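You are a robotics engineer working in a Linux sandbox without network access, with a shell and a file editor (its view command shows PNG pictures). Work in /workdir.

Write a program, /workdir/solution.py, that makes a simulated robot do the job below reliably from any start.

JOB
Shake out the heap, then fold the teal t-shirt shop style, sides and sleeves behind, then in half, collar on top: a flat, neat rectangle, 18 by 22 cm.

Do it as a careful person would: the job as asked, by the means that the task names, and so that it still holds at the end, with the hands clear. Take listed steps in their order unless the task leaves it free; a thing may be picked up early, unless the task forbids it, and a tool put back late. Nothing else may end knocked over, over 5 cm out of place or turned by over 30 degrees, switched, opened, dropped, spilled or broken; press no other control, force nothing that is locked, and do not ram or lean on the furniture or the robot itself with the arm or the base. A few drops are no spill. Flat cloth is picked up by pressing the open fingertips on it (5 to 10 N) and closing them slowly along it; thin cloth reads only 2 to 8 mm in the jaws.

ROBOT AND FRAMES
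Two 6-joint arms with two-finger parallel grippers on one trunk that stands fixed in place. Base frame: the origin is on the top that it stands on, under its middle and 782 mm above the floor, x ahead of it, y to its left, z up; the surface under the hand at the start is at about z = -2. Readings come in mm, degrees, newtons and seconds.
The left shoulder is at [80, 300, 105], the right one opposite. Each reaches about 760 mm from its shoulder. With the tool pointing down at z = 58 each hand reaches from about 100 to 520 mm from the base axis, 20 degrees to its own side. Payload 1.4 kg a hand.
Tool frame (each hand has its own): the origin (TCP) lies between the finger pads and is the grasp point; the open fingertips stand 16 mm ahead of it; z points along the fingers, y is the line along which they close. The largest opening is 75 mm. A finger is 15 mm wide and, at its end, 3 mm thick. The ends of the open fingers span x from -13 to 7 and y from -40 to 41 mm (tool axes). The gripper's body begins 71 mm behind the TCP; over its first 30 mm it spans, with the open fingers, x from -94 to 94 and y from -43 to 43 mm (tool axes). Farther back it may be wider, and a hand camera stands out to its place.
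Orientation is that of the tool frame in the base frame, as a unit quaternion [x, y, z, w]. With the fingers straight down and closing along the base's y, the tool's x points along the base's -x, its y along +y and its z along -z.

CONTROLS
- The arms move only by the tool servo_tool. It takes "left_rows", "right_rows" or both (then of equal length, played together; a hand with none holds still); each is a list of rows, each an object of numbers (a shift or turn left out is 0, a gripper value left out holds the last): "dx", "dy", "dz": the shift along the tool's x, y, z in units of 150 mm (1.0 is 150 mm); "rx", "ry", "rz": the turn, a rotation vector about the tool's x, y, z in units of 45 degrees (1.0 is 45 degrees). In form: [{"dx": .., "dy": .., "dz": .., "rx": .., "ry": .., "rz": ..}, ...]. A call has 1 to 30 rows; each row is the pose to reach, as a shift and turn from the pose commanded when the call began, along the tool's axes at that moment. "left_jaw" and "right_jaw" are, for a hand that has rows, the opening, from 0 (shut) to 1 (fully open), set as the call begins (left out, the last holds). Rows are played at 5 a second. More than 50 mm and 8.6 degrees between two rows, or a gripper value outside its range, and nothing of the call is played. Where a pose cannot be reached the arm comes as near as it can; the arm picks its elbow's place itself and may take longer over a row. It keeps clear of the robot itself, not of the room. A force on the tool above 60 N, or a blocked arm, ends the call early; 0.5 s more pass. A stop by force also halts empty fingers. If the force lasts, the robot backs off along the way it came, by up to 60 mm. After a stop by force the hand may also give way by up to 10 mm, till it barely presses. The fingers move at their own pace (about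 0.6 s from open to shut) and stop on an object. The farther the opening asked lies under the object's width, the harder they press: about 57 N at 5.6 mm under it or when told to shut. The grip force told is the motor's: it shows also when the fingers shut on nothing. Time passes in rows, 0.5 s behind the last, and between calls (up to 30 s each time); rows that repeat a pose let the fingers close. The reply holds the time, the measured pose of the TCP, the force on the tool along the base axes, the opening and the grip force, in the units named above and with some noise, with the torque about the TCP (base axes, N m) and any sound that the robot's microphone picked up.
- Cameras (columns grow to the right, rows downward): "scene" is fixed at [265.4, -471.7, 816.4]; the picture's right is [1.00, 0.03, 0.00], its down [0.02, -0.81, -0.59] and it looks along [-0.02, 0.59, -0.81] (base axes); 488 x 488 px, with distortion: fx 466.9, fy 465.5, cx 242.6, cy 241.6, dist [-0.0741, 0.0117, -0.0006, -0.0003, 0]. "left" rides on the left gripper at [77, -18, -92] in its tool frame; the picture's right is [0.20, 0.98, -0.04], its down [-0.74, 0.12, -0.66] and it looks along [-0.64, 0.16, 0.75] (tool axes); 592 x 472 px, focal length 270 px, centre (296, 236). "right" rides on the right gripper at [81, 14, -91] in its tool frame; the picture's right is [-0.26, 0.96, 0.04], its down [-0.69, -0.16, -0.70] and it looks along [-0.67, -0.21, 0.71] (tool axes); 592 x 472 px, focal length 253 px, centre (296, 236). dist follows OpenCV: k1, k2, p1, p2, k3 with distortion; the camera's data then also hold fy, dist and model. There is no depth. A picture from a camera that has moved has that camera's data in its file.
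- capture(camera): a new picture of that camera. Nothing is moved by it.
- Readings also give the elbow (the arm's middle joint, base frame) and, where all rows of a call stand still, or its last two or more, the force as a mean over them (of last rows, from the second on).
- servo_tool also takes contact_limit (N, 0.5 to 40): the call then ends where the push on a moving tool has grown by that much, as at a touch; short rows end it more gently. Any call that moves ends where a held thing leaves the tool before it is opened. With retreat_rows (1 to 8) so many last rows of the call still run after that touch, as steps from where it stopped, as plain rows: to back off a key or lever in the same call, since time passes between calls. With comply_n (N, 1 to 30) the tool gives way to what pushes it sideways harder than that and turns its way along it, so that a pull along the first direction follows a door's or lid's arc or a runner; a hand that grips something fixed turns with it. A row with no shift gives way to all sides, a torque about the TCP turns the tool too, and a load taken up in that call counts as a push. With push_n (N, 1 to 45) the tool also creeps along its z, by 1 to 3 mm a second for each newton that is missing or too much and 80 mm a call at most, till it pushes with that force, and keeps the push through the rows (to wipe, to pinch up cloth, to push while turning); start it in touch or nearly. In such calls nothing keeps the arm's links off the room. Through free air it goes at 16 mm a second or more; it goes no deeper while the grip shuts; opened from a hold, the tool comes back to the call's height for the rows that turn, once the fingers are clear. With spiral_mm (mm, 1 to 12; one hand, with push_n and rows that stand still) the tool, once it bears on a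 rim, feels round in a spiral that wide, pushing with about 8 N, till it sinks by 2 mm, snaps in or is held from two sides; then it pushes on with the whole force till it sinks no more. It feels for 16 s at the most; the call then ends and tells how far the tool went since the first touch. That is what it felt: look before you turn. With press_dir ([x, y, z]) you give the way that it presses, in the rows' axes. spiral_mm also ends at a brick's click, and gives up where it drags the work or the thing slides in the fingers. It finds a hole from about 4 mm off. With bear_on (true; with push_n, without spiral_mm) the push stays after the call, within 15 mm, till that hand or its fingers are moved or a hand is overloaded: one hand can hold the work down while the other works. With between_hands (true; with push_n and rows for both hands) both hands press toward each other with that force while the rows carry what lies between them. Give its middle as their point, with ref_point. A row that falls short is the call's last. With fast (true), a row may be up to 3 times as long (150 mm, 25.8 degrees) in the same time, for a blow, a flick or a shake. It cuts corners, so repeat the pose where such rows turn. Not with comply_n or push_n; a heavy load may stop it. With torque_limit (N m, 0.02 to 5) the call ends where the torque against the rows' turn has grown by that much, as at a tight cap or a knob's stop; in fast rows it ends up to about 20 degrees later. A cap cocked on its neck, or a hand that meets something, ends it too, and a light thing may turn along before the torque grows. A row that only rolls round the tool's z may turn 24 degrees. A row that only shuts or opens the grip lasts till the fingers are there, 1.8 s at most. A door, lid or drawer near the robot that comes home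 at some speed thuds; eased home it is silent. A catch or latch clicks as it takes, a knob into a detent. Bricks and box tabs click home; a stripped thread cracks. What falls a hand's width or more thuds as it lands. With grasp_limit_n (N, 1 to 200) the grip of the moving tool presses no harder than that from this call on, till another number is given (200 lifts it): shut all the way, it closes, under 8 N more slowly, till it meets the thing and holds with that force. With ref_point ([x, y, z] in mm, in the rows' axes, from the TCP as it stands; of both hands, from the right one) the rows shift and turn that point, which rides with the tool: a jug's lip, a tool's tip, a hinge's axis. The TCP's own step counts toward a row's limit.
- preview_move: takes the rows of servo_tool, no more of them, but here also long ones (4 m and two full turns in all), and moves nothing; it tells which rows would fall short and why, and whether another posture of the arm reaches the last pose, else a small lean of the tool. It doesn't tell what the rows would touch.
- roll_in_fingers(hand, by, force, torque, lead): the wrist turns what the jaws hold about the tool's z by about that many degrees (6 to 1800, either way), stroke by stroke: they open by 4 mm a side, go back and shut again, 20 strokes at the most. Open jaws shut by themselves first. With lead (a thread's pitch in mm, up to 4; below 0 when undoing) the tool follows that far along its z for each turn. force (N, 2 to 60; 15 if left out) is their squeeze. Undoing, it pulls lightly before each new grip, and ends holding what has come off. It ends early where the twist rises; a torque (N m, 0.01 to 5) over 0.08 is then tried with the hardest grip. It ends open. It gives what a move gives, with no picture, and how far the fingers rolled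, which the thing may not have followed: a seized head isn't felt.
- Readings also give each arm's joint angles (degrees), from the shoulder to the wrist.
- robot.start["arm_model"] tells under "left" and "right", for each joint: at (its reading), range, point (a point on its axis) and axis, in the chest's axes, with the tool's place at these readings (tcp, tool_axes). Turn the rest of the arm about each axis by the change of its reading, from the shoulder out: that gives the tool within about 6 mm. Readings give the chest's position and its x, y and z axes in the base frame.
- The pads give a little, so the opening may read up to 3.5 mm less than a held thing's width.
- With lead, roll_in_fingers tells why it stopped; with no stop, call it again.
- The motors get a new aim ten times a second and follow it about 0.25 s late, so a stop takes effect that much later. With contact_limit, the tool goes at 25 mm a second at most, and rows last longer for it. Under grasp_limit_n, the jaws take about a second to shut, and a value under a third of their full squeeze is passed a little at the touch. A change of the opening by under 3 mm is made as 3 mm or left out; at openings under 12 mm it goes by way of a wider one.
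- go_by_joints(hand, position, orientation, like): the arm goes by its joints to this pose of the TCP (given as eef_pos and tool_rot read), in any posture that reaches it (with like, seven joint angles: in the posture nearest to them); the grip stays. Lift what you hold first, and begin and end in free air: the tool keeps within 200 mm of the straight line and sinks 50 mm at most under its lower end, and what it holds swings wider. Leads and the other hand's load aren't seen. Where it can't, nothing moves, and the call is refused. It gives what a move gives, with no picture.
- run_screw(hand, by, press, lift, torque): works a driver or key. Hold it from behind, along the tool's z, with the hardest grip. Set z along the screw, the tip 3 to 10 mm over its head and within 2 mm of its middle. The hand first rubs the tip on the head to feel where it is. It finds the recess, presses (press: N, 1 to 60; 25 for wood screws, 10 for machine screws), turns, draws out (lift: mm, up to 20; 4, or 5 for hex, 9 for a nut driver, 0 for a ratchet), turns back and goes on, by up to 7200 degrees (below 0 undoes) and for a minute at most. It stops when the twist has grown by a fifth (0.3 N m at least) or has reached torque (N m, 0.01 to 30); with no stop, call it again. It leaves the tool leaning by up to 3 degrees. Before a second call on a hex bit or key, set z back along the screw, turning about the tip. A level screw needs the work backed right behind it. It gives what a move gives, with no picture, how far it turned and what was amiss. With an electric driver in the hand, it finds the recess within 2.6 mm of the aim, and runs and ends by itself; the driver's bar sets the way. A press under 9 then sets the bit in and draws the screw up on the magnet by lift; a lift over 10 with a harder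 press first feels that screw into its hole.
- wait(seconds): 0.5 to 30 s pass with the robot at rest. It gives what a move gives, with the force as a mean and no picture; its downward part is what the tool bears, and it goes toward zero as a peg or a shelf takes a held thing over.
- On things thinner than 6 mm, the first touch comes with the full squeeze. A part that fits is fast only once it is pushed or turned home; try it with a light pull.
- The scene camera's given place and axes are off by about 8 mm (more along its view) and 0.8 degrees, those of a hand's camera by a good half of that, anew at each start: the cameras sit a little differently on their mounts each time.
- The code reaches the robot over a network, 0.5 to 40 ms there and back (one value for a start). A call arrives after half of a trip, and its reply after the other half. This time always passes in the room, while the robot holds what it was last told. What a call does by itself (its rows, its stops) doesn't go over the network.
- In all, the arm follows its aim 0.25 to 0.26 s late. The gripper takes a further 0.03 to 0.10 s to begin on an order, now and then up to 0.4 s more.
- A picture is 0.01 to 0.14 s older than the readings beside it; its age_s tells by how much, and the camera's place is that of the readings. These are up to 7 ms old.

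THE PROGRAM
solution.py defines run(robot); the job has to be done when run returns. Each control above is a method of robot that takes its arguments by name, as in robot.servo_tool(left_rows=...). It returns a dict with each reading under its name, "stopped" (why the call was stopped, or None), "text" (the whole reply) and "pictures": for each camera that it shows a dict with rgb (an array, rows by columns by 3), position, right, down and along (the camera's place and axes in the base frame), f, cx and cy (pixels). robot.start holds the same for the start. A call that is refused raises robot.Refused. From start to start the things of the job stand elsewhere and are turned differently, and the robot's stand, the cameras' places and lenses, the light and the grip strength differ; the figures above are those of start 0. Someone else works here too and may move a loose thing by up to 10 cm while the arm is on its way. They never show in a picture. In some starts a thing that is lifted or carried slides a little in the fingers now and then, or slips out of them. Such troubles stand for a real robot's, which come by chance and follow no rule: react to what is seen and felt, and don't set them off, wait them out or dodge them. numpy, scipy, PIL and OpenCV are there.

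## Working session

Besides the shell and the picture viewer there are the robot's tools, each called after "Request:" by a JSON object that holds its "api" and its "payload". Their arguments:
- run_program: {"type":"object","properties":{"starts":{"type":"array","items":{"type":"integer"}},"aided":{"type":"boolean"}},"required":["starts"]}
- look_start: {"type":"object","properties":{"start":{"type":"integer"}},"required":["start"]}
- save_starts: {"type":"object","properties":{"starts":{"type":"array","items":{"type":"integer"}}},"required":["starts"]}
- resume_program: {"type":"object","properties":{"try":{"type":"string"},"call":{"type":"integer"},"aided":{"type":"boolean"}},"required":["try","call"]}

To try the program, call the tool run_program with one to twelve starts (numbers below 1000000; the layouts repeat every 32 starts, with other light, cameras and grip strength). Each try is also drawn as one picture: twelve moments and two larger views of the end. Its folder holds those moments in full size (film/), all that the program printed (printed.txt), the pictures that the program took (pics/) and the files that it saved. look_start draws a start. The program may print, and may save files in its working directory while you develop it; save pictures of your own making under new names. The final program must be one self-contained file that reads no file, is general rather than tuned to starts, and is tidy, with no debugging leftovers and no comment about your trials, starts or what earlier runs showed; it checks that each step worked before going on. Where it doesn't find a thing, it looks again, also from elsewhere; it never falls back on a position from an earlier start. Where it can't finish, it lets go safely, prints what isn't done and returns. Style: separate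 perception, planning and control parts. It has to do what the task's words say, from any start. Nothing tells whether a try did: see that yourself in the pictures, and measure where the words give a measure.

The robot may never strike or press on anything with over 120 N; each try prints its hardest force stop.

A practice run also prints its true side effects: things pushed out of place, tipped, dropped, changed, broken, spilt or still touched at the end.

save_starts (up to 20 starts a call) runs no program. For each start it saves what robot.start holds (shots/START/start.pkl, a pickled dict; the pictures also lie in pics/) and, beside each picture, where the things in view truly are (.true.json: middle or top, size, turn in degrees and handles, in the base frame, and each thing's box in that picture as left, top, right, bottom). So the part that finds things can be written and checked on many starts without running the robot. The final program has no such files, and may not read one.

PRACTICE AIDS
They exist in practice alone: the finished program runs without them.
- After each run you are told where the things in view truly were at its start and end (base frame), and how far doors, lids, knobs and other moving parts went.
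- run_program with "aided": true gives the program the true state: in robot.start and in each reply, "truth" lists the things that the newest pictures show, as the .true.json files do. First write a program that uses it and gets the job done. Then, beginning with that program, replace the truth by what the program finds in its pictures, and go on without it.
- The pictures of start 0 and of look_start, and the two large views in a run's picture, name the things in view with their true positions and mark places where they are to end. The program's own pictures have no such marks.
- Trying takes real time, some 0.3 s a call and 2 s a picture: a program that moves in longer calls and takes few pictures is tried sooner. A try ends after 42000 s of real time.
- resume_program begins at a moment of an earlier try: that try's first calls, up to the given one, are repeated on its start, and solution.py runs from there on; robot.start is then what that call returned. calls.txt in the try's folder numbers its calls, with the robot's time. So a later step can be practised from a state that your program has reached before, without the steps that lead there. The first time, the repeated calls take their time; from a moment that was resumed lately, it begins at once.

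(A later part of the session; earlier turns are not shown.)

```bash
cd /workdir; cat src/00_head.py src/10_arm.py src/20_camera.py
```

```text
"""Shakes out a heaped t-shirt and folds it shop style with two arms.

Parts: geometry and arm model, perception, planning, control, and the job's steps.
Lengths are mm in the base frame and angles radians, unless a name says otherwise.
"""
import collections
import contextlib
import functools
import itertools

import cv2
import numpy as np
from scipy import ndimage
from scipy.spatial import cKDTree
from scipy.spatial.transform import Rotation

HANDS = ("left", "right")
SIDE = {"left": 1.0, "right": -1.0}
OTHER = {"left": "right", "right": "left"}
UP = np.array([0.0, 0.0, 1.0])


class Setback(Exception):
    """A step did not work; the shirt has to be looked at anew."""


# ======================================================================================================
# Geometry and arm model
# ======================================================================================================

def about(axis, angle):
    """The rotation matrix about a coordinate axis, for one angle or an array of them."""
    i, j = (axis + 1) % 3, (axis + 2) % 3
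    turn = np.zeros(np.shape(angle) + (3, 3))
    turn[..., axis, axis] = 1
    turn[..., i, i] = turn[..., j, j] = np.cos(angle)
    turn[..., j, i] = np.sin(angle)
    turn[..., i, j] = -turn[..., j, i]
    return turn


rx, ry, rz = (functools.partial(about, axis) for axis in range(3))


def wrap(angle, period=2 * np.pi):
    return (angle + period / 2) % period - period / 2


def norm(v):
    return np.linalg.norm(v, axis=-1)


def unit(v):
    v = np.asarray(v, float)
    return v / max(norm(v), 1e-9)


def across(v):
    """The plane vector a quarter turn to the left of v."""
    return np.array([-v[1], v[0]])


def heading(v):
    return np.arctan2(v[1], v[0])


def bearing(a):
    return np.array([np.cos(a), np.sin(a)])


def turn_between(a, b):
    return np.arccos(np.clip((np.sum(a * b) - 1) / 2, -1, 1))


SHOULDER = np.array([20.0, 0.0, 105.0])
UPPER_ARM, FOREARM, FOREARM_BEND, WRIST_LINK = 264.0, 252.2, np.radians(13.76), 74.1
WRIST_TO_TCP = np.array([44.0, 0.0, 166.1])
JOINT_LOW = np.radians([-140.0, -40.0, 24.0, -86.0, -86.0, -115.0])
JOINT_HIGH = np.radians([140.0, 115.0, 170.0, 86.0, 86.0, 115.0])
JOINT_HOME = np.radians([0.0, 25.0, 72.0, 83.0, 0.0, 0.0])
MIRROR = {"left": np.ones(6), "right": np.array([-1.0, 1, 1, 1, -1, -1])}
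FINGER_TIP = np.array([[-13.0, 0.0, 16.0], [7.0, 0.0, 16.0]])
JAW_SPAN = 75.0
# Spheres (x, y, z, radius) round the hand, in the tool frame, and round the wrist motor, in its link's frame.
HAND_BALLS = np.array([[-3, 0, 2, 16], [-15, 0, -28, 30], [-40, 0, -62, 48], [-44, 0, -88, 62],
                       [-44, 0, -130, 40], [-44, 0, -166, 45], [12, 0, -122, 22], [48, 0, -112, 24],
                       [86, 0, -102, 38]], float)
WRIST_BALLS = np.array([[-62, 0, 0, 52], [-45, 0, -45, 42]], float)
BALL_RADII = np.r_[HAND_BALLS[:, 3], WRIST_BALLS[:, 3], 60, 70, 62, 55, 50, 45, np.full(6, 40.0)]
WRIST_BALL, FIRST_ARM_BALL = 5, len(HAND_BALLS) + len(WRIST_BALLS)


class Arm:
    """Kinematics of one arm. Joint vectors are motor angles; `offset` is what the links truly differ by."""

    def __init__(self, hand, offset=np.zeros(6)):
        self.hand = hand
        self.base = np.array([60.0, 300.0 * SIDE[hand], 0.0])
        self.origin, self.offset = self.base, np.zeros(6)
        if offset.any():
            self.origin = self.base + self.pose(JOINT_HOME)[0] - self.pose(JOINT_HOME + offset)[0]
            self.offset = offset

    def read(self, reading):
        j, s = reading[self.hand + "_joint angles"], SIDE[self.hand]
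        return np.radians([-s * j[0], j[1], j[3], j[4], -s * (j[5] - 90), -s * j[6]])

    def _chain(self, q):
        q = q + self.offset
        yaw = rz(q[0])
        shoulder = self.origin + yaw @ SHOULDER
        elbow = shoulder + yaw @ ry(q[1])[:, 2] * UPPER_ARM
        knuckle = elbow + yaw @ ry(q[1] + q[2] - FOREARM_BEND)[:, 2] * FOREARM
        link = yaw @ ry(q[1] + q[2] + q[3])
        return shoulder, elbow, knuckle, knuckle + link[:, 2] * WRIST_LINK, link, link @ rx(q[4]) @ rz(q[5])

    def pose(self, q):
        """Place and axes of the tool."""
        *_, wrist, _, axes = self._chain(q)
        return wrist + axes @ WRIST_TO_TCP, axes

    def balls(self, q):
        """Centres of the spheres that cover the arm, in the order of BALL_RADII."""
        shoulder, elbow, knuckle, wrist, link, axes = self._chain(q)
        s = np.arange(6)[:, None] / 5
        return np.vstack([wrist + (WRIST_TO_TCP + HAND_BALLS[:, :3]) @ axes.T, wrist + WRIST_BALLS[:, :3] @ link.T,
                          elbow + s * (knuckle - elbow), shoulder + s * (elbow - shoulder)])

    def solve(self, place, axes):
        """Joints for a pose of the tool, or None."""
        wrist = place - axes @ WRIST_TO_TCP - self.origin
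        yaw = heading(wrist)
        local = rz(-yaw) @ axes
        swing = -np.arcsin(np.clip(local[1, 2], -1, 1))
        pitch = (np.arctan2(local[0, 2], local[2, 2]) + 1.2) % (2 * np.pi) - 1.2
        roll = heading((ry(pitch) @ rx(swing)).T @ local[:, 0])
        out = np.hypot(wrist[0], wrist[1]) - SHOULDER[0] - WRIST_LINK * np.sin(pitch)
        lift, bend = self._two_links(out, wrist[2] - SHOULDER[2] - WRIST_LINK * np.cos(pitch), FOREARM)
        q = np.array([yaw, lift, bend + FOREARM_BEND, pitch - lift - bend - FOREARM_BEND, swing, roll]) - self.offset
        return q if allowed(q) else None

    def solve_place(self, place, wrists):
        """For rows of the three wrist joints: the joints that put the TCP at a place, and the tool's axes."""
        flex, swing, roll = (wrists + self.offset[3:]).T
        link = ry(flex)
        hand = link @ rx(swing) @ rz(roll)
        x, y, z = (ry(-FOREARM_BEND)[:, 2] * FOREARM + link[:, :, 2] * WRIST_LINK + hand @ WRIST_TO_TCP).T
        aim = place - self.origin
        out = np.sqrt(np.maximum(aim[0] ** 2 + aim[1] ** 2 - y ** 2, 0))
        lift, bend = self._two_links(np.where(out > 0, out, np.nan) - SHOULDER[0], aim[2] - SHOULDER[2], np.hypot(x, z))
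        yaw, bend = heading(aim) - np.arctan2(y, out), bend - np.arctan2(x, z)
        return np.c_[yaw, lift, bend, flex, swing, roll] - self.offset, rz(yaw) @ ry(lift + bend) @ hand

    @staticmethod
    def _two_links(out, rise, second):
        c = (out ** 2 + rise ** 2 - UPPER_ARM ** 2 - second ** 2) / (2 * UPPER_ARM * second)
        bend = np.arccos(np.where(np.abs(c) < 0.985, c, np.nan))
        return np.arctan2(out, rise) - np.arctan2(second * np.sin(bend), UPPER_ARM + second * c), bend


def allowed(q):
    return np.all((q >= JOINT_LOW - 1e-6) & (q <= JOINT_HIGH + 1e-6), axis=-1)


NOMINAL = {hand: Arm(hand) for hand in HANDS}


def gap_between(balls_a, balls_b):
    return (norm(balls_a[:, None] - balls_b) - BALL_RADII[:, None] - BALL_RADII).min()


# ======================================================================================================
# Perception: cameras and their calibration on the table's grain
# ======================================================================================================

CELL, MAP_CORNER, MAP_SHAPE = 2.0, np.array([780.0, 560.0]), (410, 530)
MAP_X, MAP_Y = np.meshgrid(*(np.float32(c - CELL * np.arange(n)) for c, n in zip(MAP_CORNER, MAP_SHAPE)),
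                           indexing="ij")
SPHERE = np.array([unit(np.array(c) - 1) for c in np.ndindex(3, 3, 3)])


def cell_to_xy(cells):
    return MAP_CORNER - CELL * np.asarray(cells, float)[..., ::-1]


def xy_to_cell(xy):
    return ((MAP_CORNER - np.asarray(xy, float)[..., :2]) / CELL)[..., ::-1]


def disc(radius):
    size = 2 * int(round(radius / CELL)) + 1
    return cv2.getStructuringElement(cv2.MORPH_ELLIPSE, (size, size))


def grow(mask, radius):
    """Dilates a map mask by so many mm; erodes it where the radius is below 0."""
    return (cv2.dilate if radius > 0 else cv2.erode)(mask.astype(np.uint8), disc(abs(radius))) > 0


class View:
    """One picture with its camera's model and the pixels that the robot does not hide."""

    def __init__(self, camera, picture, reading):
        self.camera = camera
        self.rgb = np.ascontiguousarray(picture["rgb"])
        self.focal = np.array([picture["f"], picture.get("fy", picture["f"])])
        self.centre = np.array([picture["cx"], picture["cy"]])
        self.k1, self.k2 = picture.get("dist", (0.0, 0.0))[:2]
        axes = np.array([picture["right"], picture["down"], picture["along"]]).T
        self.given = np.array(picture["position"], float), Rotation.from_matrix(axes).as_matrix()
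        self.place, self.axes = self.given
        self.joints = {hand: NOMINAL[hand].read(reading) for hand in HANDS}
        self.free = np.full(self.rgb.shape[:2], 255, np.uint8)
        for solid in self._robot_solids(reading):
            pixels, depth = self.project(solid)
            if np.sum(depth > 5) > 2:
                outline = cv2.convexHull(np.clip(pixels[depth > 5], -9000, 9000).astype(np.int32))
                cv2.fillConvexPoly(self.free, outline, 0)

    def _robot_solids(self, reading):
        yield UP * 30 + 62 * SPHERE
        yield np.vstack([UP * z + 30 * SPHERE for z in (60, 300)])
        for hand, arm in NOMINAL.items():
            first = FIRST_ARM_BALL if hand == self.camera else 0
            for centre, radius in zip(arm.balls(self.joints[hand])[first:], BALL_RADII[first:]):
                yield centre + radius * SPHERE
            yield np.vstack([arm.base + UP * z + 45 * SPHERE for z in (30, 70)])
        if self.camera in HANDS:
            tcp, axes = NOMINAL[self.camera].pose(self.joints[self.camera])
            finger = np.array([(x, y, z) for xs, ys, z in (((-14, 11), (-5, 8), 20), ((-70, -10), (-5, 30), -46),
                                                           ((-70, -10), (-5, 30), -70)) for x in xs for y in ys], float)
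            finger[:, 1] += reading[self.camera + "_width"] / 2
            body = np.array(list(itertools.product((-85, -8), (-55, 55), (-60, -125))))
            for solid in (finger, finger * [1, -1, 1], body):
                yield tcp + solid @ axes.T

    def project(self, points):
        local = (points - self.place) @ self.axes
        plain = local[..., :2] / np.maximum(local[..., 2:], 1)
        if self.k1:
            r2 = np.minimum(np.sum(plain ** 2, -1, keepdims=True), 1.0)
            plain = plain * (1 + self.k1 * r2 + self.k2 * r2 ** 2)
        return plain * self.focal + self.centre, local[..., 2]

    def rays_to(self, xy, z):
        """Directions, in the camera's frame, toward points of a level plane."""
        return (np.c_[xy, np.full(len(xy), z)] - self.place) @ self.axes

    def on_plane(self, z):
        """The picture laid on the map at height z, and where it is seen."""
        pixels, depth = self.project(np.dstack([MAP_X, MAP_Y, np.full(MAP_SHAPE, z, np.float32)]))
        pixels[depth < 1] = -9
        flat = cv2.remap(np.dstack([self.rgb, self.free]), pixels.astype(np.float32), None, cv2.INTER_LINEAR)
        return flat[..., :3].astype(np.float32), flat[..., 3] > 250


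def grain(view, z):
    """Contrast-normalised texture of the bare table in a view, and where it is valid."""
    rgb, seen = view.on_plane(z)
    bare = rgb[..., 2] < 0.95 * np.maximum(rgb[..., 0], 0.8 * rgb[..., 1])
    valid = grow(seen & bare & (np.abs(MAP_Y) < 440) & (MAP_X < 680), -4).astype(np.float32)

    def blur(image, sigma):
        return cv2.GaussianBlur(image * valid, (0, 0), sigma) / (cv2.GaussianBlur(valid, (0, 0), sigma) + 1e-4)

    grey = np.log(rgb.mean(-1) + 10)
    detail = blur(grey, 0.7) - blur(grey, 3)
    return detail / np.sqrt(blur(detail ** 2, 3) + 1e-4) * valid, valid


def match_grain(first, second, reach, half=18):
    """Pairs of map places that show the same patch of table in two textures, or None."""
    (a, a_valid), (b, b_valid) = first, second
    b = np.pad(b, reach)
    pairs = []
    for i, j in itertools.product(*(range(half, n - half, 24) for n in MAP_SHAPE)):
        patch = np.s_[i - half:i + half + 1, j - half:j + half + 1]
        if a_valid[patch].mean() < 0.8 or b_valid[patch].mean() < 0.6:
            continue
        around = b[i - half:i + half + 1 + 2 * reach, j - half:j + half + 1 + 2 * reach]
        score = cv2.matchTemplate(around, a[patch], cv2.TM_CCORR) / (np.sum(a[patch] ** 2) + 1e-6)
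        _, top, _, (u, v) = cv2.minMaxLoc(score)
        if top > 0.35 and 0 < u < 2 * reach and 0 < v < 2 * reach:
            du, dv = (0.5 * (lo - hi) / (lo - 2 * top + hi - 1e-9)
                      for lo, hi in ((score[v, u - 1], score[v, u + 1]), (score[v - 1, u], score[v + 1, u])))
            pairs.append(((j, i), (j + u + du - reach, i + v + dv - reach)))
    if len(pairs) < 10:
        return None
    pairs = np.array(pairs, np.float32)
    fit, agree = cv2.findHomography(pairs[:, 0], pairs[:, 1], cv2.RANSAC, 1.2)
    if fit is None or agree.sum() < max(10, 0.3 * len(pairs)):
        return None
    return cell_to_xy(pairs[agree.ravel() > 0])


class Calibration:
    """Table height, joint offsets and camera mounts, adjusted till all views agree on the table's grain."""

    HAND_SPREAD = np.r_[np.radians([0.2, 0.2, 0.2, 2.5, 2, 2]), np.radians([0.3] * 3), [4.0] * 3]
    SCENE_SPREAD = np.r_[np.radians([0.5] * 3), 6, 6, 8]
    PLAY_SPREAD = np.radians([0.1, 0.1, 0.1, 0.3, 0.3, 0.3])
    SPREAD = np.r_[4.0, HAND_SPREAD, HAND_SPREAD, SCENE_SPREAD]
    SLOTS = {"left": np.arange(1, 13), "right": np.arange(13, 25), "scene": np.arange(25, 31)}
    TABLE_GUESS = -4.0

    def __init__(self):
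        self.values = np.zeros(len(self.SPREAD))

    @property
    def table(self):
        return self.TABLE_GUESS + self.values[0]

    def arm(self, hand):
        return Arm(hand, self.values[self.SLOTS[hand]][:6])

    def correct(self, view):
        view.place, view.axes = self._camera(view, np.r_[self.values[self.SLOTS[view.camera]], np.zeros(6)])
        return view

    def fit(self, views):
        """Adjusts the values; tells whether both hands' pictures could be tied together."""
        for reach in (36, 6):
            textures = [grain(self.correct(view), self.table) for view in views]
            links = []
            for i, j in itertools.combinations(range(len(views)), 2):
                pairs = match_grain(textures[i], textures[j], reach)
                if pairs is not None:
                    links.append([(k, views[k].rays_to(pairs[:, n], self.table)) for n, k in enumerate((i, j))])
            tied = [views[k].camera for link in links for k, _ in link]
            if min(tied.count(hand) for hand in HANDS) < 6:
                return False
            self._adjust(views, links)
        return True

    @staticmethod
    def _camera(view, x):
        place, axes = view.given
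        if view.camera == "scene":
            return place + x[3:6], Rotation.from_rotvec(x[:3]).as_matrix() @ axes
        q = view.joints[view.camera]
        read_tcp, read_axes = NOMINAL[view.camera].pose(q)
        tcp, tool = Arm(view.camera, x[:6]).pose(q + x[12:])
        turn = tool @ read_axes.T
        return tcp + turn @ (place - read_tcp) + tool @ x[9:12], turn @ axes @ Rotation.from_rotvec(x[6:9]).as_matrix()

    def _adjust(self, views, links, step=1e-3):
        def hit(camera, rays, z):
            way = rays @ camera[1].T
            return camera[0][:2] + way[:, :2] * (z - camera[0][2]) / way[:, 2:]

        shared = len(self.SPREAD)
        spread = np.r_[self.SPREAD, np.tile(self.PLAY_SPREAD, len(views))]
        slots = [np.r_[self.SLOTS[view.camera], shared + 6 * i + np.arange(6)] for i, view in enumerate(views)]
        x = np.zeros(len(spread))
        for tolerance in (30, 15, 6, 2, 2):
            z = self.TABLE_GUESS + x[0] * spread[0]
            cameras = [[self._camera(view, (x[k] + nudge) * spread[k]) for nudge in step * np.eye(len(k) + 1)[:, 1:]]
                       for view, k in zip(views, slots)]
            normal, slope = np.eye(len(x)), -x
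            for link in links:
                jacobian, miss = np.zeros((len(link[0][1]), 2, len(x))), 0
                for sign, (i, rays) in zip((1, -1), link):
                    hits = np.array([hit(camera, rays, z) for camera in cameras[i]])
                    miss = miss + sign * hits[0]
                    jacobian[:, :, slots[i]] += sign * (hits[1:] - hits[0]).transpose(1, 2, 0) / step
                    jacobian[:, :, 0] += sign * (hit(cameras[i][0], rays, z + spread[0]) - hits[0])
                weight = 0.25 / (1 + (norm(miss) / tolerance) ** 2)
                weighted = (jacobian * weight[:, None, None]).reshape(-1, len(x))
                normal += weighted.T @ jacobian.reshape(-1, len(x))
                slope = slope - weighted.T @ miss.ravel()
            x = x + np.linalg.solve(normal, slope)
        self.values = (x * spread)[:shared]
```

```bash
cd /workdir; cat src/25_cloth.py src/30_motion.py
```

```text
# ======================================================================================================
# Perception: the shirt on the table
# ======================================================================================================

def tints(rgb):
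    """Logarithmic green-over-red and blue-over-green of a picture."""
    level = np.log(np.asarray(rgb, np.float32) + 8)
    return level[..., 1] - level[..., 0], level[..., 2] - level[..., 1]


def is_teal(rgb):
    green, blue = tints(rgb)
    return (green > 0.14) & (blue > -0.55 * green - 0.02) & (blue < 0.7 * green)


def is_foreign(rgb):
    """Colours that the wooden table does not have."""
    green, blue = tints(rgb)
    return (green > 0.1) | (green + blue > 0.35)


def is_robot(rgb):
    green, blue = tints(rgb)
    return (np.abs(green) < 0.13) & (np.abs(blue) < 0.15) & (rgb.mean(-1) < 105)


def largest_part(mask):
    count, labels, stats, _ = cv2.connectedComponentsWithStats(mask.astype(np.uint8))
    return labels == 1 + np.argmax(stats[1:, cv2.CC_STAT_AREA]) if count > 1 else np.zeros_like(mask, bool)


def evenly(polygon, spacing=4.0):
    """Evenly spaced places round a polygon."""
    edge = np.vstack([polygon, polygon[:1]])
    way = np.r_[0, np.cumsum(norm(np.diff(edge, axis=0)))]
    at = np.linspace(0, way[-1], max(int(way[-1] / spacing), 8), endpoint=False)
    return np.c_[np.interp(at, way, edge[:, 0]), np.interp(at, way, edge[:, 1])]


def outline_of(mask):
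    """The outer edge of a map mask, anticlockwise seen from above."""
    contours, _ = cv2.findContours(mask.astype(np.uint8), cv2.RETR_EXTERNAL, cv2.CHAIN_APPROX_NONE)
    return evenly(ndimage.gaussian_filter1d(cell_to_xy(max(contours, key=len)[:, 0]), 1.5, axis=0, mode="wrap"))


def sample(image, xy):
    cells = np.round(xy_to_cell(xy)).astype(int)
    return image[np.clip(cells[..., 1], 0, MAP_SHAPE[0] - 1), np.clip(cells[..., 0], 0, MAP_SHAPE[1] - 1)]


def normals_of(outline, reach=3):
    """Outward directions along an anticlockwise outline."""
    along = np.roll(outline, -reach, 0) - np.roll(outline, reach, 0)
    return np.c_[along[:, 1], -along[:, 0]] / np.maximum(norm(along), 1e-9)[:, None]


def distance_to(mask):
    return CELL * np.minimum(cv2.distanceTransform((~mask).astype(np.uint8), cv2.DIST_L2, 5), 500)


def paint(polygon):
    return cv2.fillPoly(np.zeros(MAP_SHAPE, np.uint8), [np.round(8 * xy_to_cell(polygon)).astype(np.int32)], 1, shift=3) > 0


class Cloth:
    """The shirt's footprint on the table, merged from several views, and the other things round it."""

    def __init__(self, views, table, earlier=None):
        self.views = views
        self.layers = [(rgb, seen & ~is_robot(rgb)) for rgb, seen in (view.on_plane(table + 4) for view in views)]
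        self.looks = sum(seen.astype(int) for _, seen in self.layers)
        self.teal = largest_part(grow(grow(self._agreed(is_teal, 2), 4), -4))
        self.mask = ndimage.binary_fill_holes(self.teal)
        self.print_area = self.unteal_area(self.mask)
        self.others = np.where(grow(self.mask, 12), earlier is not None and earlier.others, self._agreed(is_foreign, 8))
        self.standing = self.others & self._agreed(lambda rgb: tints(rgb)[1] > 0.1, 6)
        self.area = self.mask.sum() * CELL ** 2
        if self.area > 0:
            self.middle = np.array([MAP_X[self.mask].mean(), MAP_Y[self.mask].mean()], float)
            self.outline = outline_of(self.mask)
            self.normals = normals_of(self.outline)

    def _agreed(self, test, least):
        votes = sum((test(rgb) & seen).astype(int) for rgb, seen in self.layers)
        return grow(grow(votes > 0.6 * self.looks, -least), least)

    def unteal_area(self, within):
        return np.sum(grow(within & ~self.teal & (self.looks > 0), -4)) * CELL ** 2

    def fully_seen(self):
        return self.area > 0 and np.mean(sample(self.looks, self.outline + 12 * self.normals) < 2) < 0.03

    def ends(self):
        """The two places on the edge that lie farthest apart."""
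        apart = norm(self.outline[:, None] - self.outline)
        return self.outline[list(np.unravel_index(apart.argmax(), apart.shape))]

    def inward(self, xy, radius=45.0):
        """The direction from a place on the edge into the cloth."""
        near = self.mask & (np.hypot(MAP_X - xy[0], MAP_Y - xy[1]) < radius)
        return unit(np.array([MAP_X[near].mean(), MAP_Y[near].mean()]) - xy if near.any() else self.middle - xy)

    def corners(self, radius=40.0):
        """Places where the edge juts out, each with the angle that the cloth fills round it."""
        kernel = disc(radius).astype(np.float32)
        filled = 2 * np.pi * sample(cv2.filter2D(self.mask.astype(np.float32), -1, kernel / kernel.sum()), self.outline)
        filled = ndimage.gaussian_filter1d(filled, 1.0, mode="wrap")
        sharpest = (filled == ndimage.minimum_filter1d(filled, 19, mode="wrap")) & (filled < np.radians(160))
        return list(zip(self.outline[sharpest], filled[sharpest]))

    def edge_near(self, xy):
        return self.outline[norm(self.outline - xy).argmin()]


# Half of the flat shirt, as (across, from the hem up); the other half is its mirror image.
HEM_CORNER, ARMPIT, CUFF_LOW, CUFF_HIGH, SHOULDER_END, NECK_SIDE, NECK = HALF_SHIRT = np.array(
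    [[156.0, 0], [156, 250], [193, 231], [245, 306], [153, 377], [53, 430], [0, 419]])
PATTERN = np.vstack([HALF_SHIRT, HALF_SHIRT[-2::-1] * [-1, 1]])
PATTERN_AREA = cv2.contourArea(PATTERN.astype(np.float32))
PATTERN_MIDDLE = np.array([0.0, 215.0])
PATTERN_EDGE = evenly(PATTERN)
FOLDED_WIDTH, FOLDED_LENGTH = 180.0, 220.0
CREASE = FOLDED_WIDTH / 2 - 1


def shape_with(folded):
    """The pattern's edge when the given sides (1, -1) are folded in."""
    low, high = (side * CREASE if side in folded else side * np.inf for side in (-1, 1))
    return evenly(np.c_[np.clip(PATTERN_EDGE[:, 0], low, high), PATTERN_EDGE[:, 1]])


class Layout:
    """Where the flat pattern lies: its middle, the heading from collar to hem, and its size; or an array of such."""

    def __init__(self, middle, hemward, scale=1.0):
        self.middle, self.hemward, self.scale = np.asarray(middle, float), hemward, scale
        self.axes = np.stack([across(bearing(hemward)).T, -bearing(hemward).T], -2)

    def place(self, points):
        return self.middle + self.scale * (np.asarray(points, float) - PATTERN_MIDDLE) @ self.axes

    def local(self, xy):
        return PATTERN_MIDDLE + (xy - self.middle) @ self.axes.T / self.scale


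class Match:
    """The layout of the pattern that best explains a footprint, and how well it does.

    With `hemward`, the shirt is known to lie at about that heading, with the sides in `folded` folded in.
    """

    def __init__(self, cloth, hemward=None, folded=()):
        self.cloth, self.folded = cloth, folded
        self.shape = shape_with(folded)
        self.normals = normals_of(self.shape, 2)
        self.layout = max(map(self._refine, self._guesses(hemward)), key=self._score)
        self.inside = paint(self.layout.place(self.shape))
        self.cover = np.sum(self.inside & cloth.mask) / self.inside.sum()
        self.spill = np.sum(cloth.mask & ~grow(self.inside, 8)) / self.inside.sum()
        self.on_edge = self._agreement(self.layout) > 0.5
        self.is_open = self.cover > 0.62 and self.on_edge.mean() > 0.33
        self.face_up = cloth.print_area > 400

    def follows(self, a, b):
        """The share of the pattern's edge from corner a to corner b along which the cloth's edge runs."""
        return self.on_edge[norm(self.shape - a) + norm(self.shape - b) < norm(a - b) + 0.1].mean()

    def hem_shows(self):
        sides = [self.follows(HEM_CORNER * (side, 1), ARMPIT * (side, 1)) for side in (1, -1)]
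        return self.cover > 0.42 and self.spill < 0.06 and self.follows(-HEM_CORNER, HEM_CORNER) > 0.6 and min(sides) > 0.3

    def edge_at(self, point, is_corner=False):
        """The place on the cloth's edge that stands for a point of the pattern."""
        xy = self.layout.place(point)
        return self.cloth.edge_near(xy + 40 * is_corner * unit(xy - self.layout.middle))

    def flaw(self):
        """How far the cloth juts out of the shape or falls short of it; spread sleeves are left out."""
        def counts(points):
            side = np.sign(points[:, 0])
            return np.isin(side, self.folded) | (side * points[:, 0] < 110) | (points[:, 1] < 170)

        short = sample(distance_to(self.cloth.mask), self.layout.place(self.shape[counts(self.shape)]))
        jut = sample(distance_to(self.inside), self.cloth.outline[counts(self.layout.local(self.cloth.outline))])
        return max(np.percentile(short, 96), np.percentile(jut, 98))

    def sleeve_tip(self, side, within=55.0):
        """The upper corner of a cuff as a point of the layout, or None where the sleeve is tucked in."""
        for tip, angle in self.cloth.corners():
            point = self.layout.local(tip)
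            if norm(point - CUFF_HIGH * (side, 1)) < within and point[1] > 278 and angle < np.radians(130):
                return point
        return None

    def crease_at(self, side, lengths):
        """How far a folded side's edge truly lies from the middle line, at so many mm from the hem."""
        u, v = self.layout.local(self.cloth.outline).T
        on_crease = (side * self.cloth.normals @ self.layout.axes[0] > 0.8) & (v > 15) & (v < 380)
        if on_crease.sum() < 20:
            raise Setback("a folded side is not straight")
        return side * np.polyval(np.polyfit(v[on_crease], u[on_crease], 1), lengths)

    def _guesses(self, about_heading, count=12, step=8.0):
        outline, normals = self.cloth.outline[::2] - self.cloth.middle, self.cloth.normals[::2]
        headings = np.radians(range(0, 360, 4)) if about_heading is None else about_heading + np.radians(range(-40, 41, 4))
        bins = np.arange(-240, 241, step)
        peaks = []
        for hemward in headings:
            trial = Layout((0, 0), hemward)
            i, j = np.nonzero(normals @ (self.normals[::2] @ trial.axes).T > np.cos(np.radians(15)))
            shifts = outline[i] - trial.place(self.shape[::2])[j]
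            votes = cv2.GaussianBlur(np.histogram2d(*shifts.T, bins=(bins, bins))[0], (0, 0), 1.2)
            _, top, _, cell = cv2.minMaxLoc(votes.T)
            peaks.append((top, Layout(self.cloth.middle + bins[list(cell)] + step / 2, hemward)))
        tops = np.array([top for top, _ in peaks])
        best = np.flatnonzero(tops == ndimage.maximum_filter1d(tops, 3, mode="wrap"))
        return [peaks[k][1] for k in best[np.argsort(-tops[best])][:count]]

    def _pairs(self, layout):
        """For each place on the pattern's edge: the offset to the cloth's edge, and how alike they run."""
        edge, normals = layout.place(self.shape), self.normals @ layout.axes
        nearest = cKDTree(self.cloth.outline).query(edge)[1]
        alike = np.clip((np.sum(normals * self.cloth.normals[nearest], 1) - 0.8) / 0.15, 0, 1)
        return edge, normals, self.cloth.outline[nearest] - edge, alike

    def _refine(self, layout):
        for tolerance in (20, 14, 10, 7, 7):
            edge, normals, offset, alike = self._pairs(layout)
            arm = edge - layout.middle
            jacobian = np.c_[normals, arm[:, 0] * normals[:, 1] - arm[:, 1] * normals[:, 0], np.sum(arm * normals, 1)]
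            weighted = jacobian.T * alike * np.exp(-0.5 * (norm(offset) / tolerance) ** 2)
            prior = np.array([0.5, 0.5, 1e4, 1e6])
            change = np.linalg.solve(weighted @ jacobian + np.diag(prior),
                                     weighted @ np.sum(offset * normals, 1) + prior * [0, 0, 0, 1 - layout.scale])
            layout = Layout(layout.middle + change[:2], layout.hemward + change[2],
                            np.clip(layout.scale + change[3], 0.93, 1.07))
        return layout

    def _agreement(self, layout):
        _, _, offset, alike = self._pairs(layout)
        return alike * np.exp(-0.5 * (norm(offset) / 10) ** 2)

    def _score(self, layout):
        spill = np.sum(self.cloth.mask & ~paint(layout.place(self.shape))) * CELL ** 2
        return self._agreement(layout).mean() - (0.5 if self.folded else 2) * spill / PATTERN_AREA


class Packet:
    """Measures of the folded shirt."""

    def __init__(self, cloth):
        hull = cv2.convexHull(cloth.outline.astype(np.float32))
        self.width, self.length = sorted(cv2.minAreaRect(hull)[1])
        self.fill = cv2.contourArea(hull) / (self.width * self.length)
        self.front_shows = cloth.unteal_area(grow(paint(hull[:, 0]), -20)) > 600

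    def is_neat(self, tolerance):
        return (max(abs(self.width - FOLDED_WIDTH), abs(self.length - FOLDED_LENGTH)) < tolerance
                and self.fill > 0.85 and self.front_shows)


# ======================================================================================================
# Planning: postures and paths
# ======================================================================================================

ARM_GAP, HOVER = 25.0, 70.0
ROW_SHIFT, ROW_TURN = 48.0, np.radians(8.3)
WRIST_GRID = np.radians(list(itertools.product(range(1, 86, 12), range(-45, 46, 15), range(-96, 97, 16))))
WRIST_NUDGES = np.radians(list(itertools.product(range(-9, 10, 3), repeat=3)))
LEANS = (-30, -20, -10, 0, 10, 20, 30, 38, 45)
Grip = collections.namedtuple("Grip", "xy axes")


def tool_axes(facing, lean=0.0):
    """Fingers down with the camera looking toward the heading `facing`, then swung out that way by `lean`."""
    return rz(facing) @ ry(np.pi - lean)


def posture(hand, degrees):
    return np.radians(degrees) * MIRROR[hand]


PARKED = {hand: posture(hand, (20, -25, 88, 85, 30, -100)) for hand in HANDS}


class Space:
    """Knows where the arms may be, and finds postures and paths there."""

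    def __init__(self, calibration):
        self.arms = {hand: calibration.arm(hand) for hand in HANDS}
        self.table = calibration.table

    def margin(self, hand, q):
        """Least room between an arm and the table, the mast, its own foot and axis, and the room's sides."""
        arm = self.arms[hand]
        balls = arm.balls(q)
        ahead, radii = balls[:FIRST_ARM_BALL], BALL_RADII[:FIRST_ARM_BALL]
        foot = np.vstack([balls[-6:-2], arm.base + UP * 20, arm.base + UP * 60])
        low = balls[:, 2] - BALL_RADII < 300
        return min((ahead[2:, 2] - radii[2:]).min() - self.table + 8,
                   (norm(balls[:, :2]) - BALL_RADII - np.where(balls[:, 2] - BALL_RADII < 90, 66, 36)).min(),
                   (norm(ahead[:, None] - foot) - radii[:, None]).min() - 44,
                   norm((balls[0] - arm.base)[:2]) - 150,
                   (balls[WRIST_BALL] - arm.base)[:2] @ bearing(q[0]) - 55,
                   385 - (np.abs(balls[low, 1]) + BALL_RADII[low]).max())

    def gap(self, joints):
        return gap_between(*(self.arms[hand].balls(joints[hand]) for hand in HANDS))

    def outward(self, hand, place):
        return heading(place[:2] - self.arms[hand].base[:2])

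    def solve(self, hand, place, axes):
        q = self.arms[hand].solve(np.asarray(place, float), axes)
        return q if q is not None and self.margin(hand, q) > 0 else None

    def nearest(self, hand, place, axes):
        """Joints for a place, with the tool turned away from the wanted axes as little as the arm needs."""
        best = self.solve(hand, place, axes)
        if best is not None:
            return best
        wrists = WRIST_GRID
        for _ in range(2):
            joints, tools = self.arms[hand].solve_place(place, wrists)
            usable = allowed(joints)
            likeness = np.sum(tools[usable] * axes * [0.2, 0.4, 1.0], axis=(1, 2)) - 0.2 * joints[usable, 4] ** 2
            best = next((q for q in joints[usable][np.argsort(-likeness)[:800]] if self.margin(hand, q) > 0), None)
            if best is None:
                raise Setback("a place is out of reach")
            wrists = best[3:] + WRIST_NUDGES
        return best

    def touching(self, xy, axes, height=0.0):
        """The TCP's place when the fingertips stand over xy, `height` above the table."""
        tips = FINGER_TIP @ axes.T
        return np.r_[xy - tips.mean(0)[:2], self.table + height - tips[:, 2].min()]

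    def over(self, hand, xy, axes, height):
        """Joints that put the fingertips over xy, with the tool as near to the wanted axes as may be."""
        for _ in range(2):
            q = self.nearest(hand, self.touching(np.asarray(xy, float), axes, height), axes)
            axes = self.arms[hand].pose(q)[1]
        return q

    def along(self, hand, grip, waypoint):
        return self.over(hand, waypoint[:2], rz(waypoint[3]) @ grip.axes, waypoint[2])

    def stations(self, grips, height):
        return {hand: self.over(hand, *grip, height) for hand, grip in grips.items()}

    def shifted(self, hand, q, shift):
        """Joints that move the TCP by a shift while the wrist stays as it is."""
        place, axes = self.arms[hand].pose(q)
        moved = self.arms[hand].solve_place(place + shift, q[None, 3:])[0][0]
        return moved if allowed(moved) else self.nearest(hand, place + shift, axes)

    def pinches(self, hand, xy, closing, slack):
        """Grips at xy whose jaws close within `slack` degrees of a line, with their costs."""
        for twist, lean in itertools.product(range(-90, 270, 15), LEANS):
            axes, skew = tool_axes(heading(closing) + np.radians(twist + 90), np.radians(lean)), abs(wrap(twist, 180))
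            q = self.solve(hand, self.touching(xy, axes, -6), axes) if skew <= slack else None
            if q is not None and self.solve(hand, self.touching(xy, axes, 25), axes) is not None:
                yield np.radians(skew + 1.5 * abs(lean - 10)) + 0.25 * q[5] ** 2, Grip(xy, axes)

    def path(self, start, goal, straight=True, pace=1.0):
        """Rows of joints for both arms from start to goal; with `straight` the TCPs keep to lines."""
        def between(hand, s):
            q = start[hand] + s * (goal[hand] - start[hand])
            if straight and s < 1:
                a, b = ends[hand]
                on_line = self.arms[hand].solve_place(a + s * (b - a), q[None, 3:])[0][0]
                return on_line if allowed(on_line) else q
            return q

        def strain(hand, rows):
            poses = [NOMINAL[hand].pose(q) for q in rows]
            return max(max(norm(b[0] - a[0]) / (ROW_SHIFT * pace), turn_between(a[1], b[1]) / (ROW_TURN * max(pace, 1)))
                       for a, b in zip(poses, poses[1:]))

        ends = {hand: [self.arms[hand].pose(q[hand])[0] for q in (start, goal)] for hand in goal}
        count = 1
        while count < 200:
            rows = {hand: [between(hand, k / count) for k in range(1, count + 1)] for hand in goal}
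            worst = max(strain(hand, [start[hand]] + rows[hand]) for hand in goal)
            if worst <= 1:
                return [{**start, **{hand: rows[hand][k] for hand in goal}} for k in range(count)]
            count = max(count + 1, int(count * worst))
        if straight:
            return self.path(start, goal, False, pace)
        raise Setback("no path was found")

    def is_clear(self, start, rows):
        """Whether rows keep their distances, or at least come no nearer than the start is."""
        least_gap = min(ARM_GAP, self.gap(start) - 3)
        least = {hand: min(0.0, self.margin(hand, start[hand])) - 6 for hand in HANDS}
        return all(self.gap(row) > least_gap and all(self.margin(hand, row[hand]) > least[hand] for hand in HANDS)
                   for row in rows)

    def detour(self, start, goal, straight, pace, depth=3):
        """A path that is bent, where an arm would be cramped on it, by turning the tool."""
        rows = self.path(start, goal, straight, pace)
        room = [min(self.margin(hand, row[hand]) for hand in goal) for row in rows[:-1]]
        if depth and min(room, default=0) < -4:
            with contextlib.suppress(Setback):
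                worst = rows[np.argmin(room)]
                via = {hand: self.nearest(hand, *self.arms[hand].pose(worst[hand])) for hand in goal}
                return (self.detour(start, via, straight, pace, depth - 1)
                        + self.detour({**start, **via}, goal, straight, pace, depth - 1))
        return rows

    def route(self, start, stations, straight=True, pace=1.0):
        rows = []
        for goal in stations:
            rows += self.detour(rows[-1] if rows else start, goal, straight, pace)
        return rows

    def passage(self, start, goal):
        """Rows that take empty hands through free air: together or in turn, and round by stand-offs where need be."""
        def stand_off(joints):
            return {hand: joints[hand] + random.random(6) * (PARKED[hand] - joints[hand]) for hand in goal}

        def height(joints, hand):
            return self.arms[hand].pose(joints[hand])[0][2]

        random = np.random.default_rng(0)
        floor = {hand: min(height(start, hand), height(goal, hand), 130) - 12 for hand in goal}
        for stations in [[goal], [PARKED, goal]] + [[stand_off(start), stand_off(goal), goal] for _ in range(40)]:
            for turns in ([goal], *itertools.permutations([hand] for hand in goal)):
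                rows = self.route(start, [{hand: station[hand] for hand in hands} for hands in turns for station in stations],
                                  False, 2)
                if self.is_clear(start, rows) and all(height(row, hand) > floor[hand] for row in rows for hand in goal):
                    return rows
        raise Setback("the way is not clear")
```

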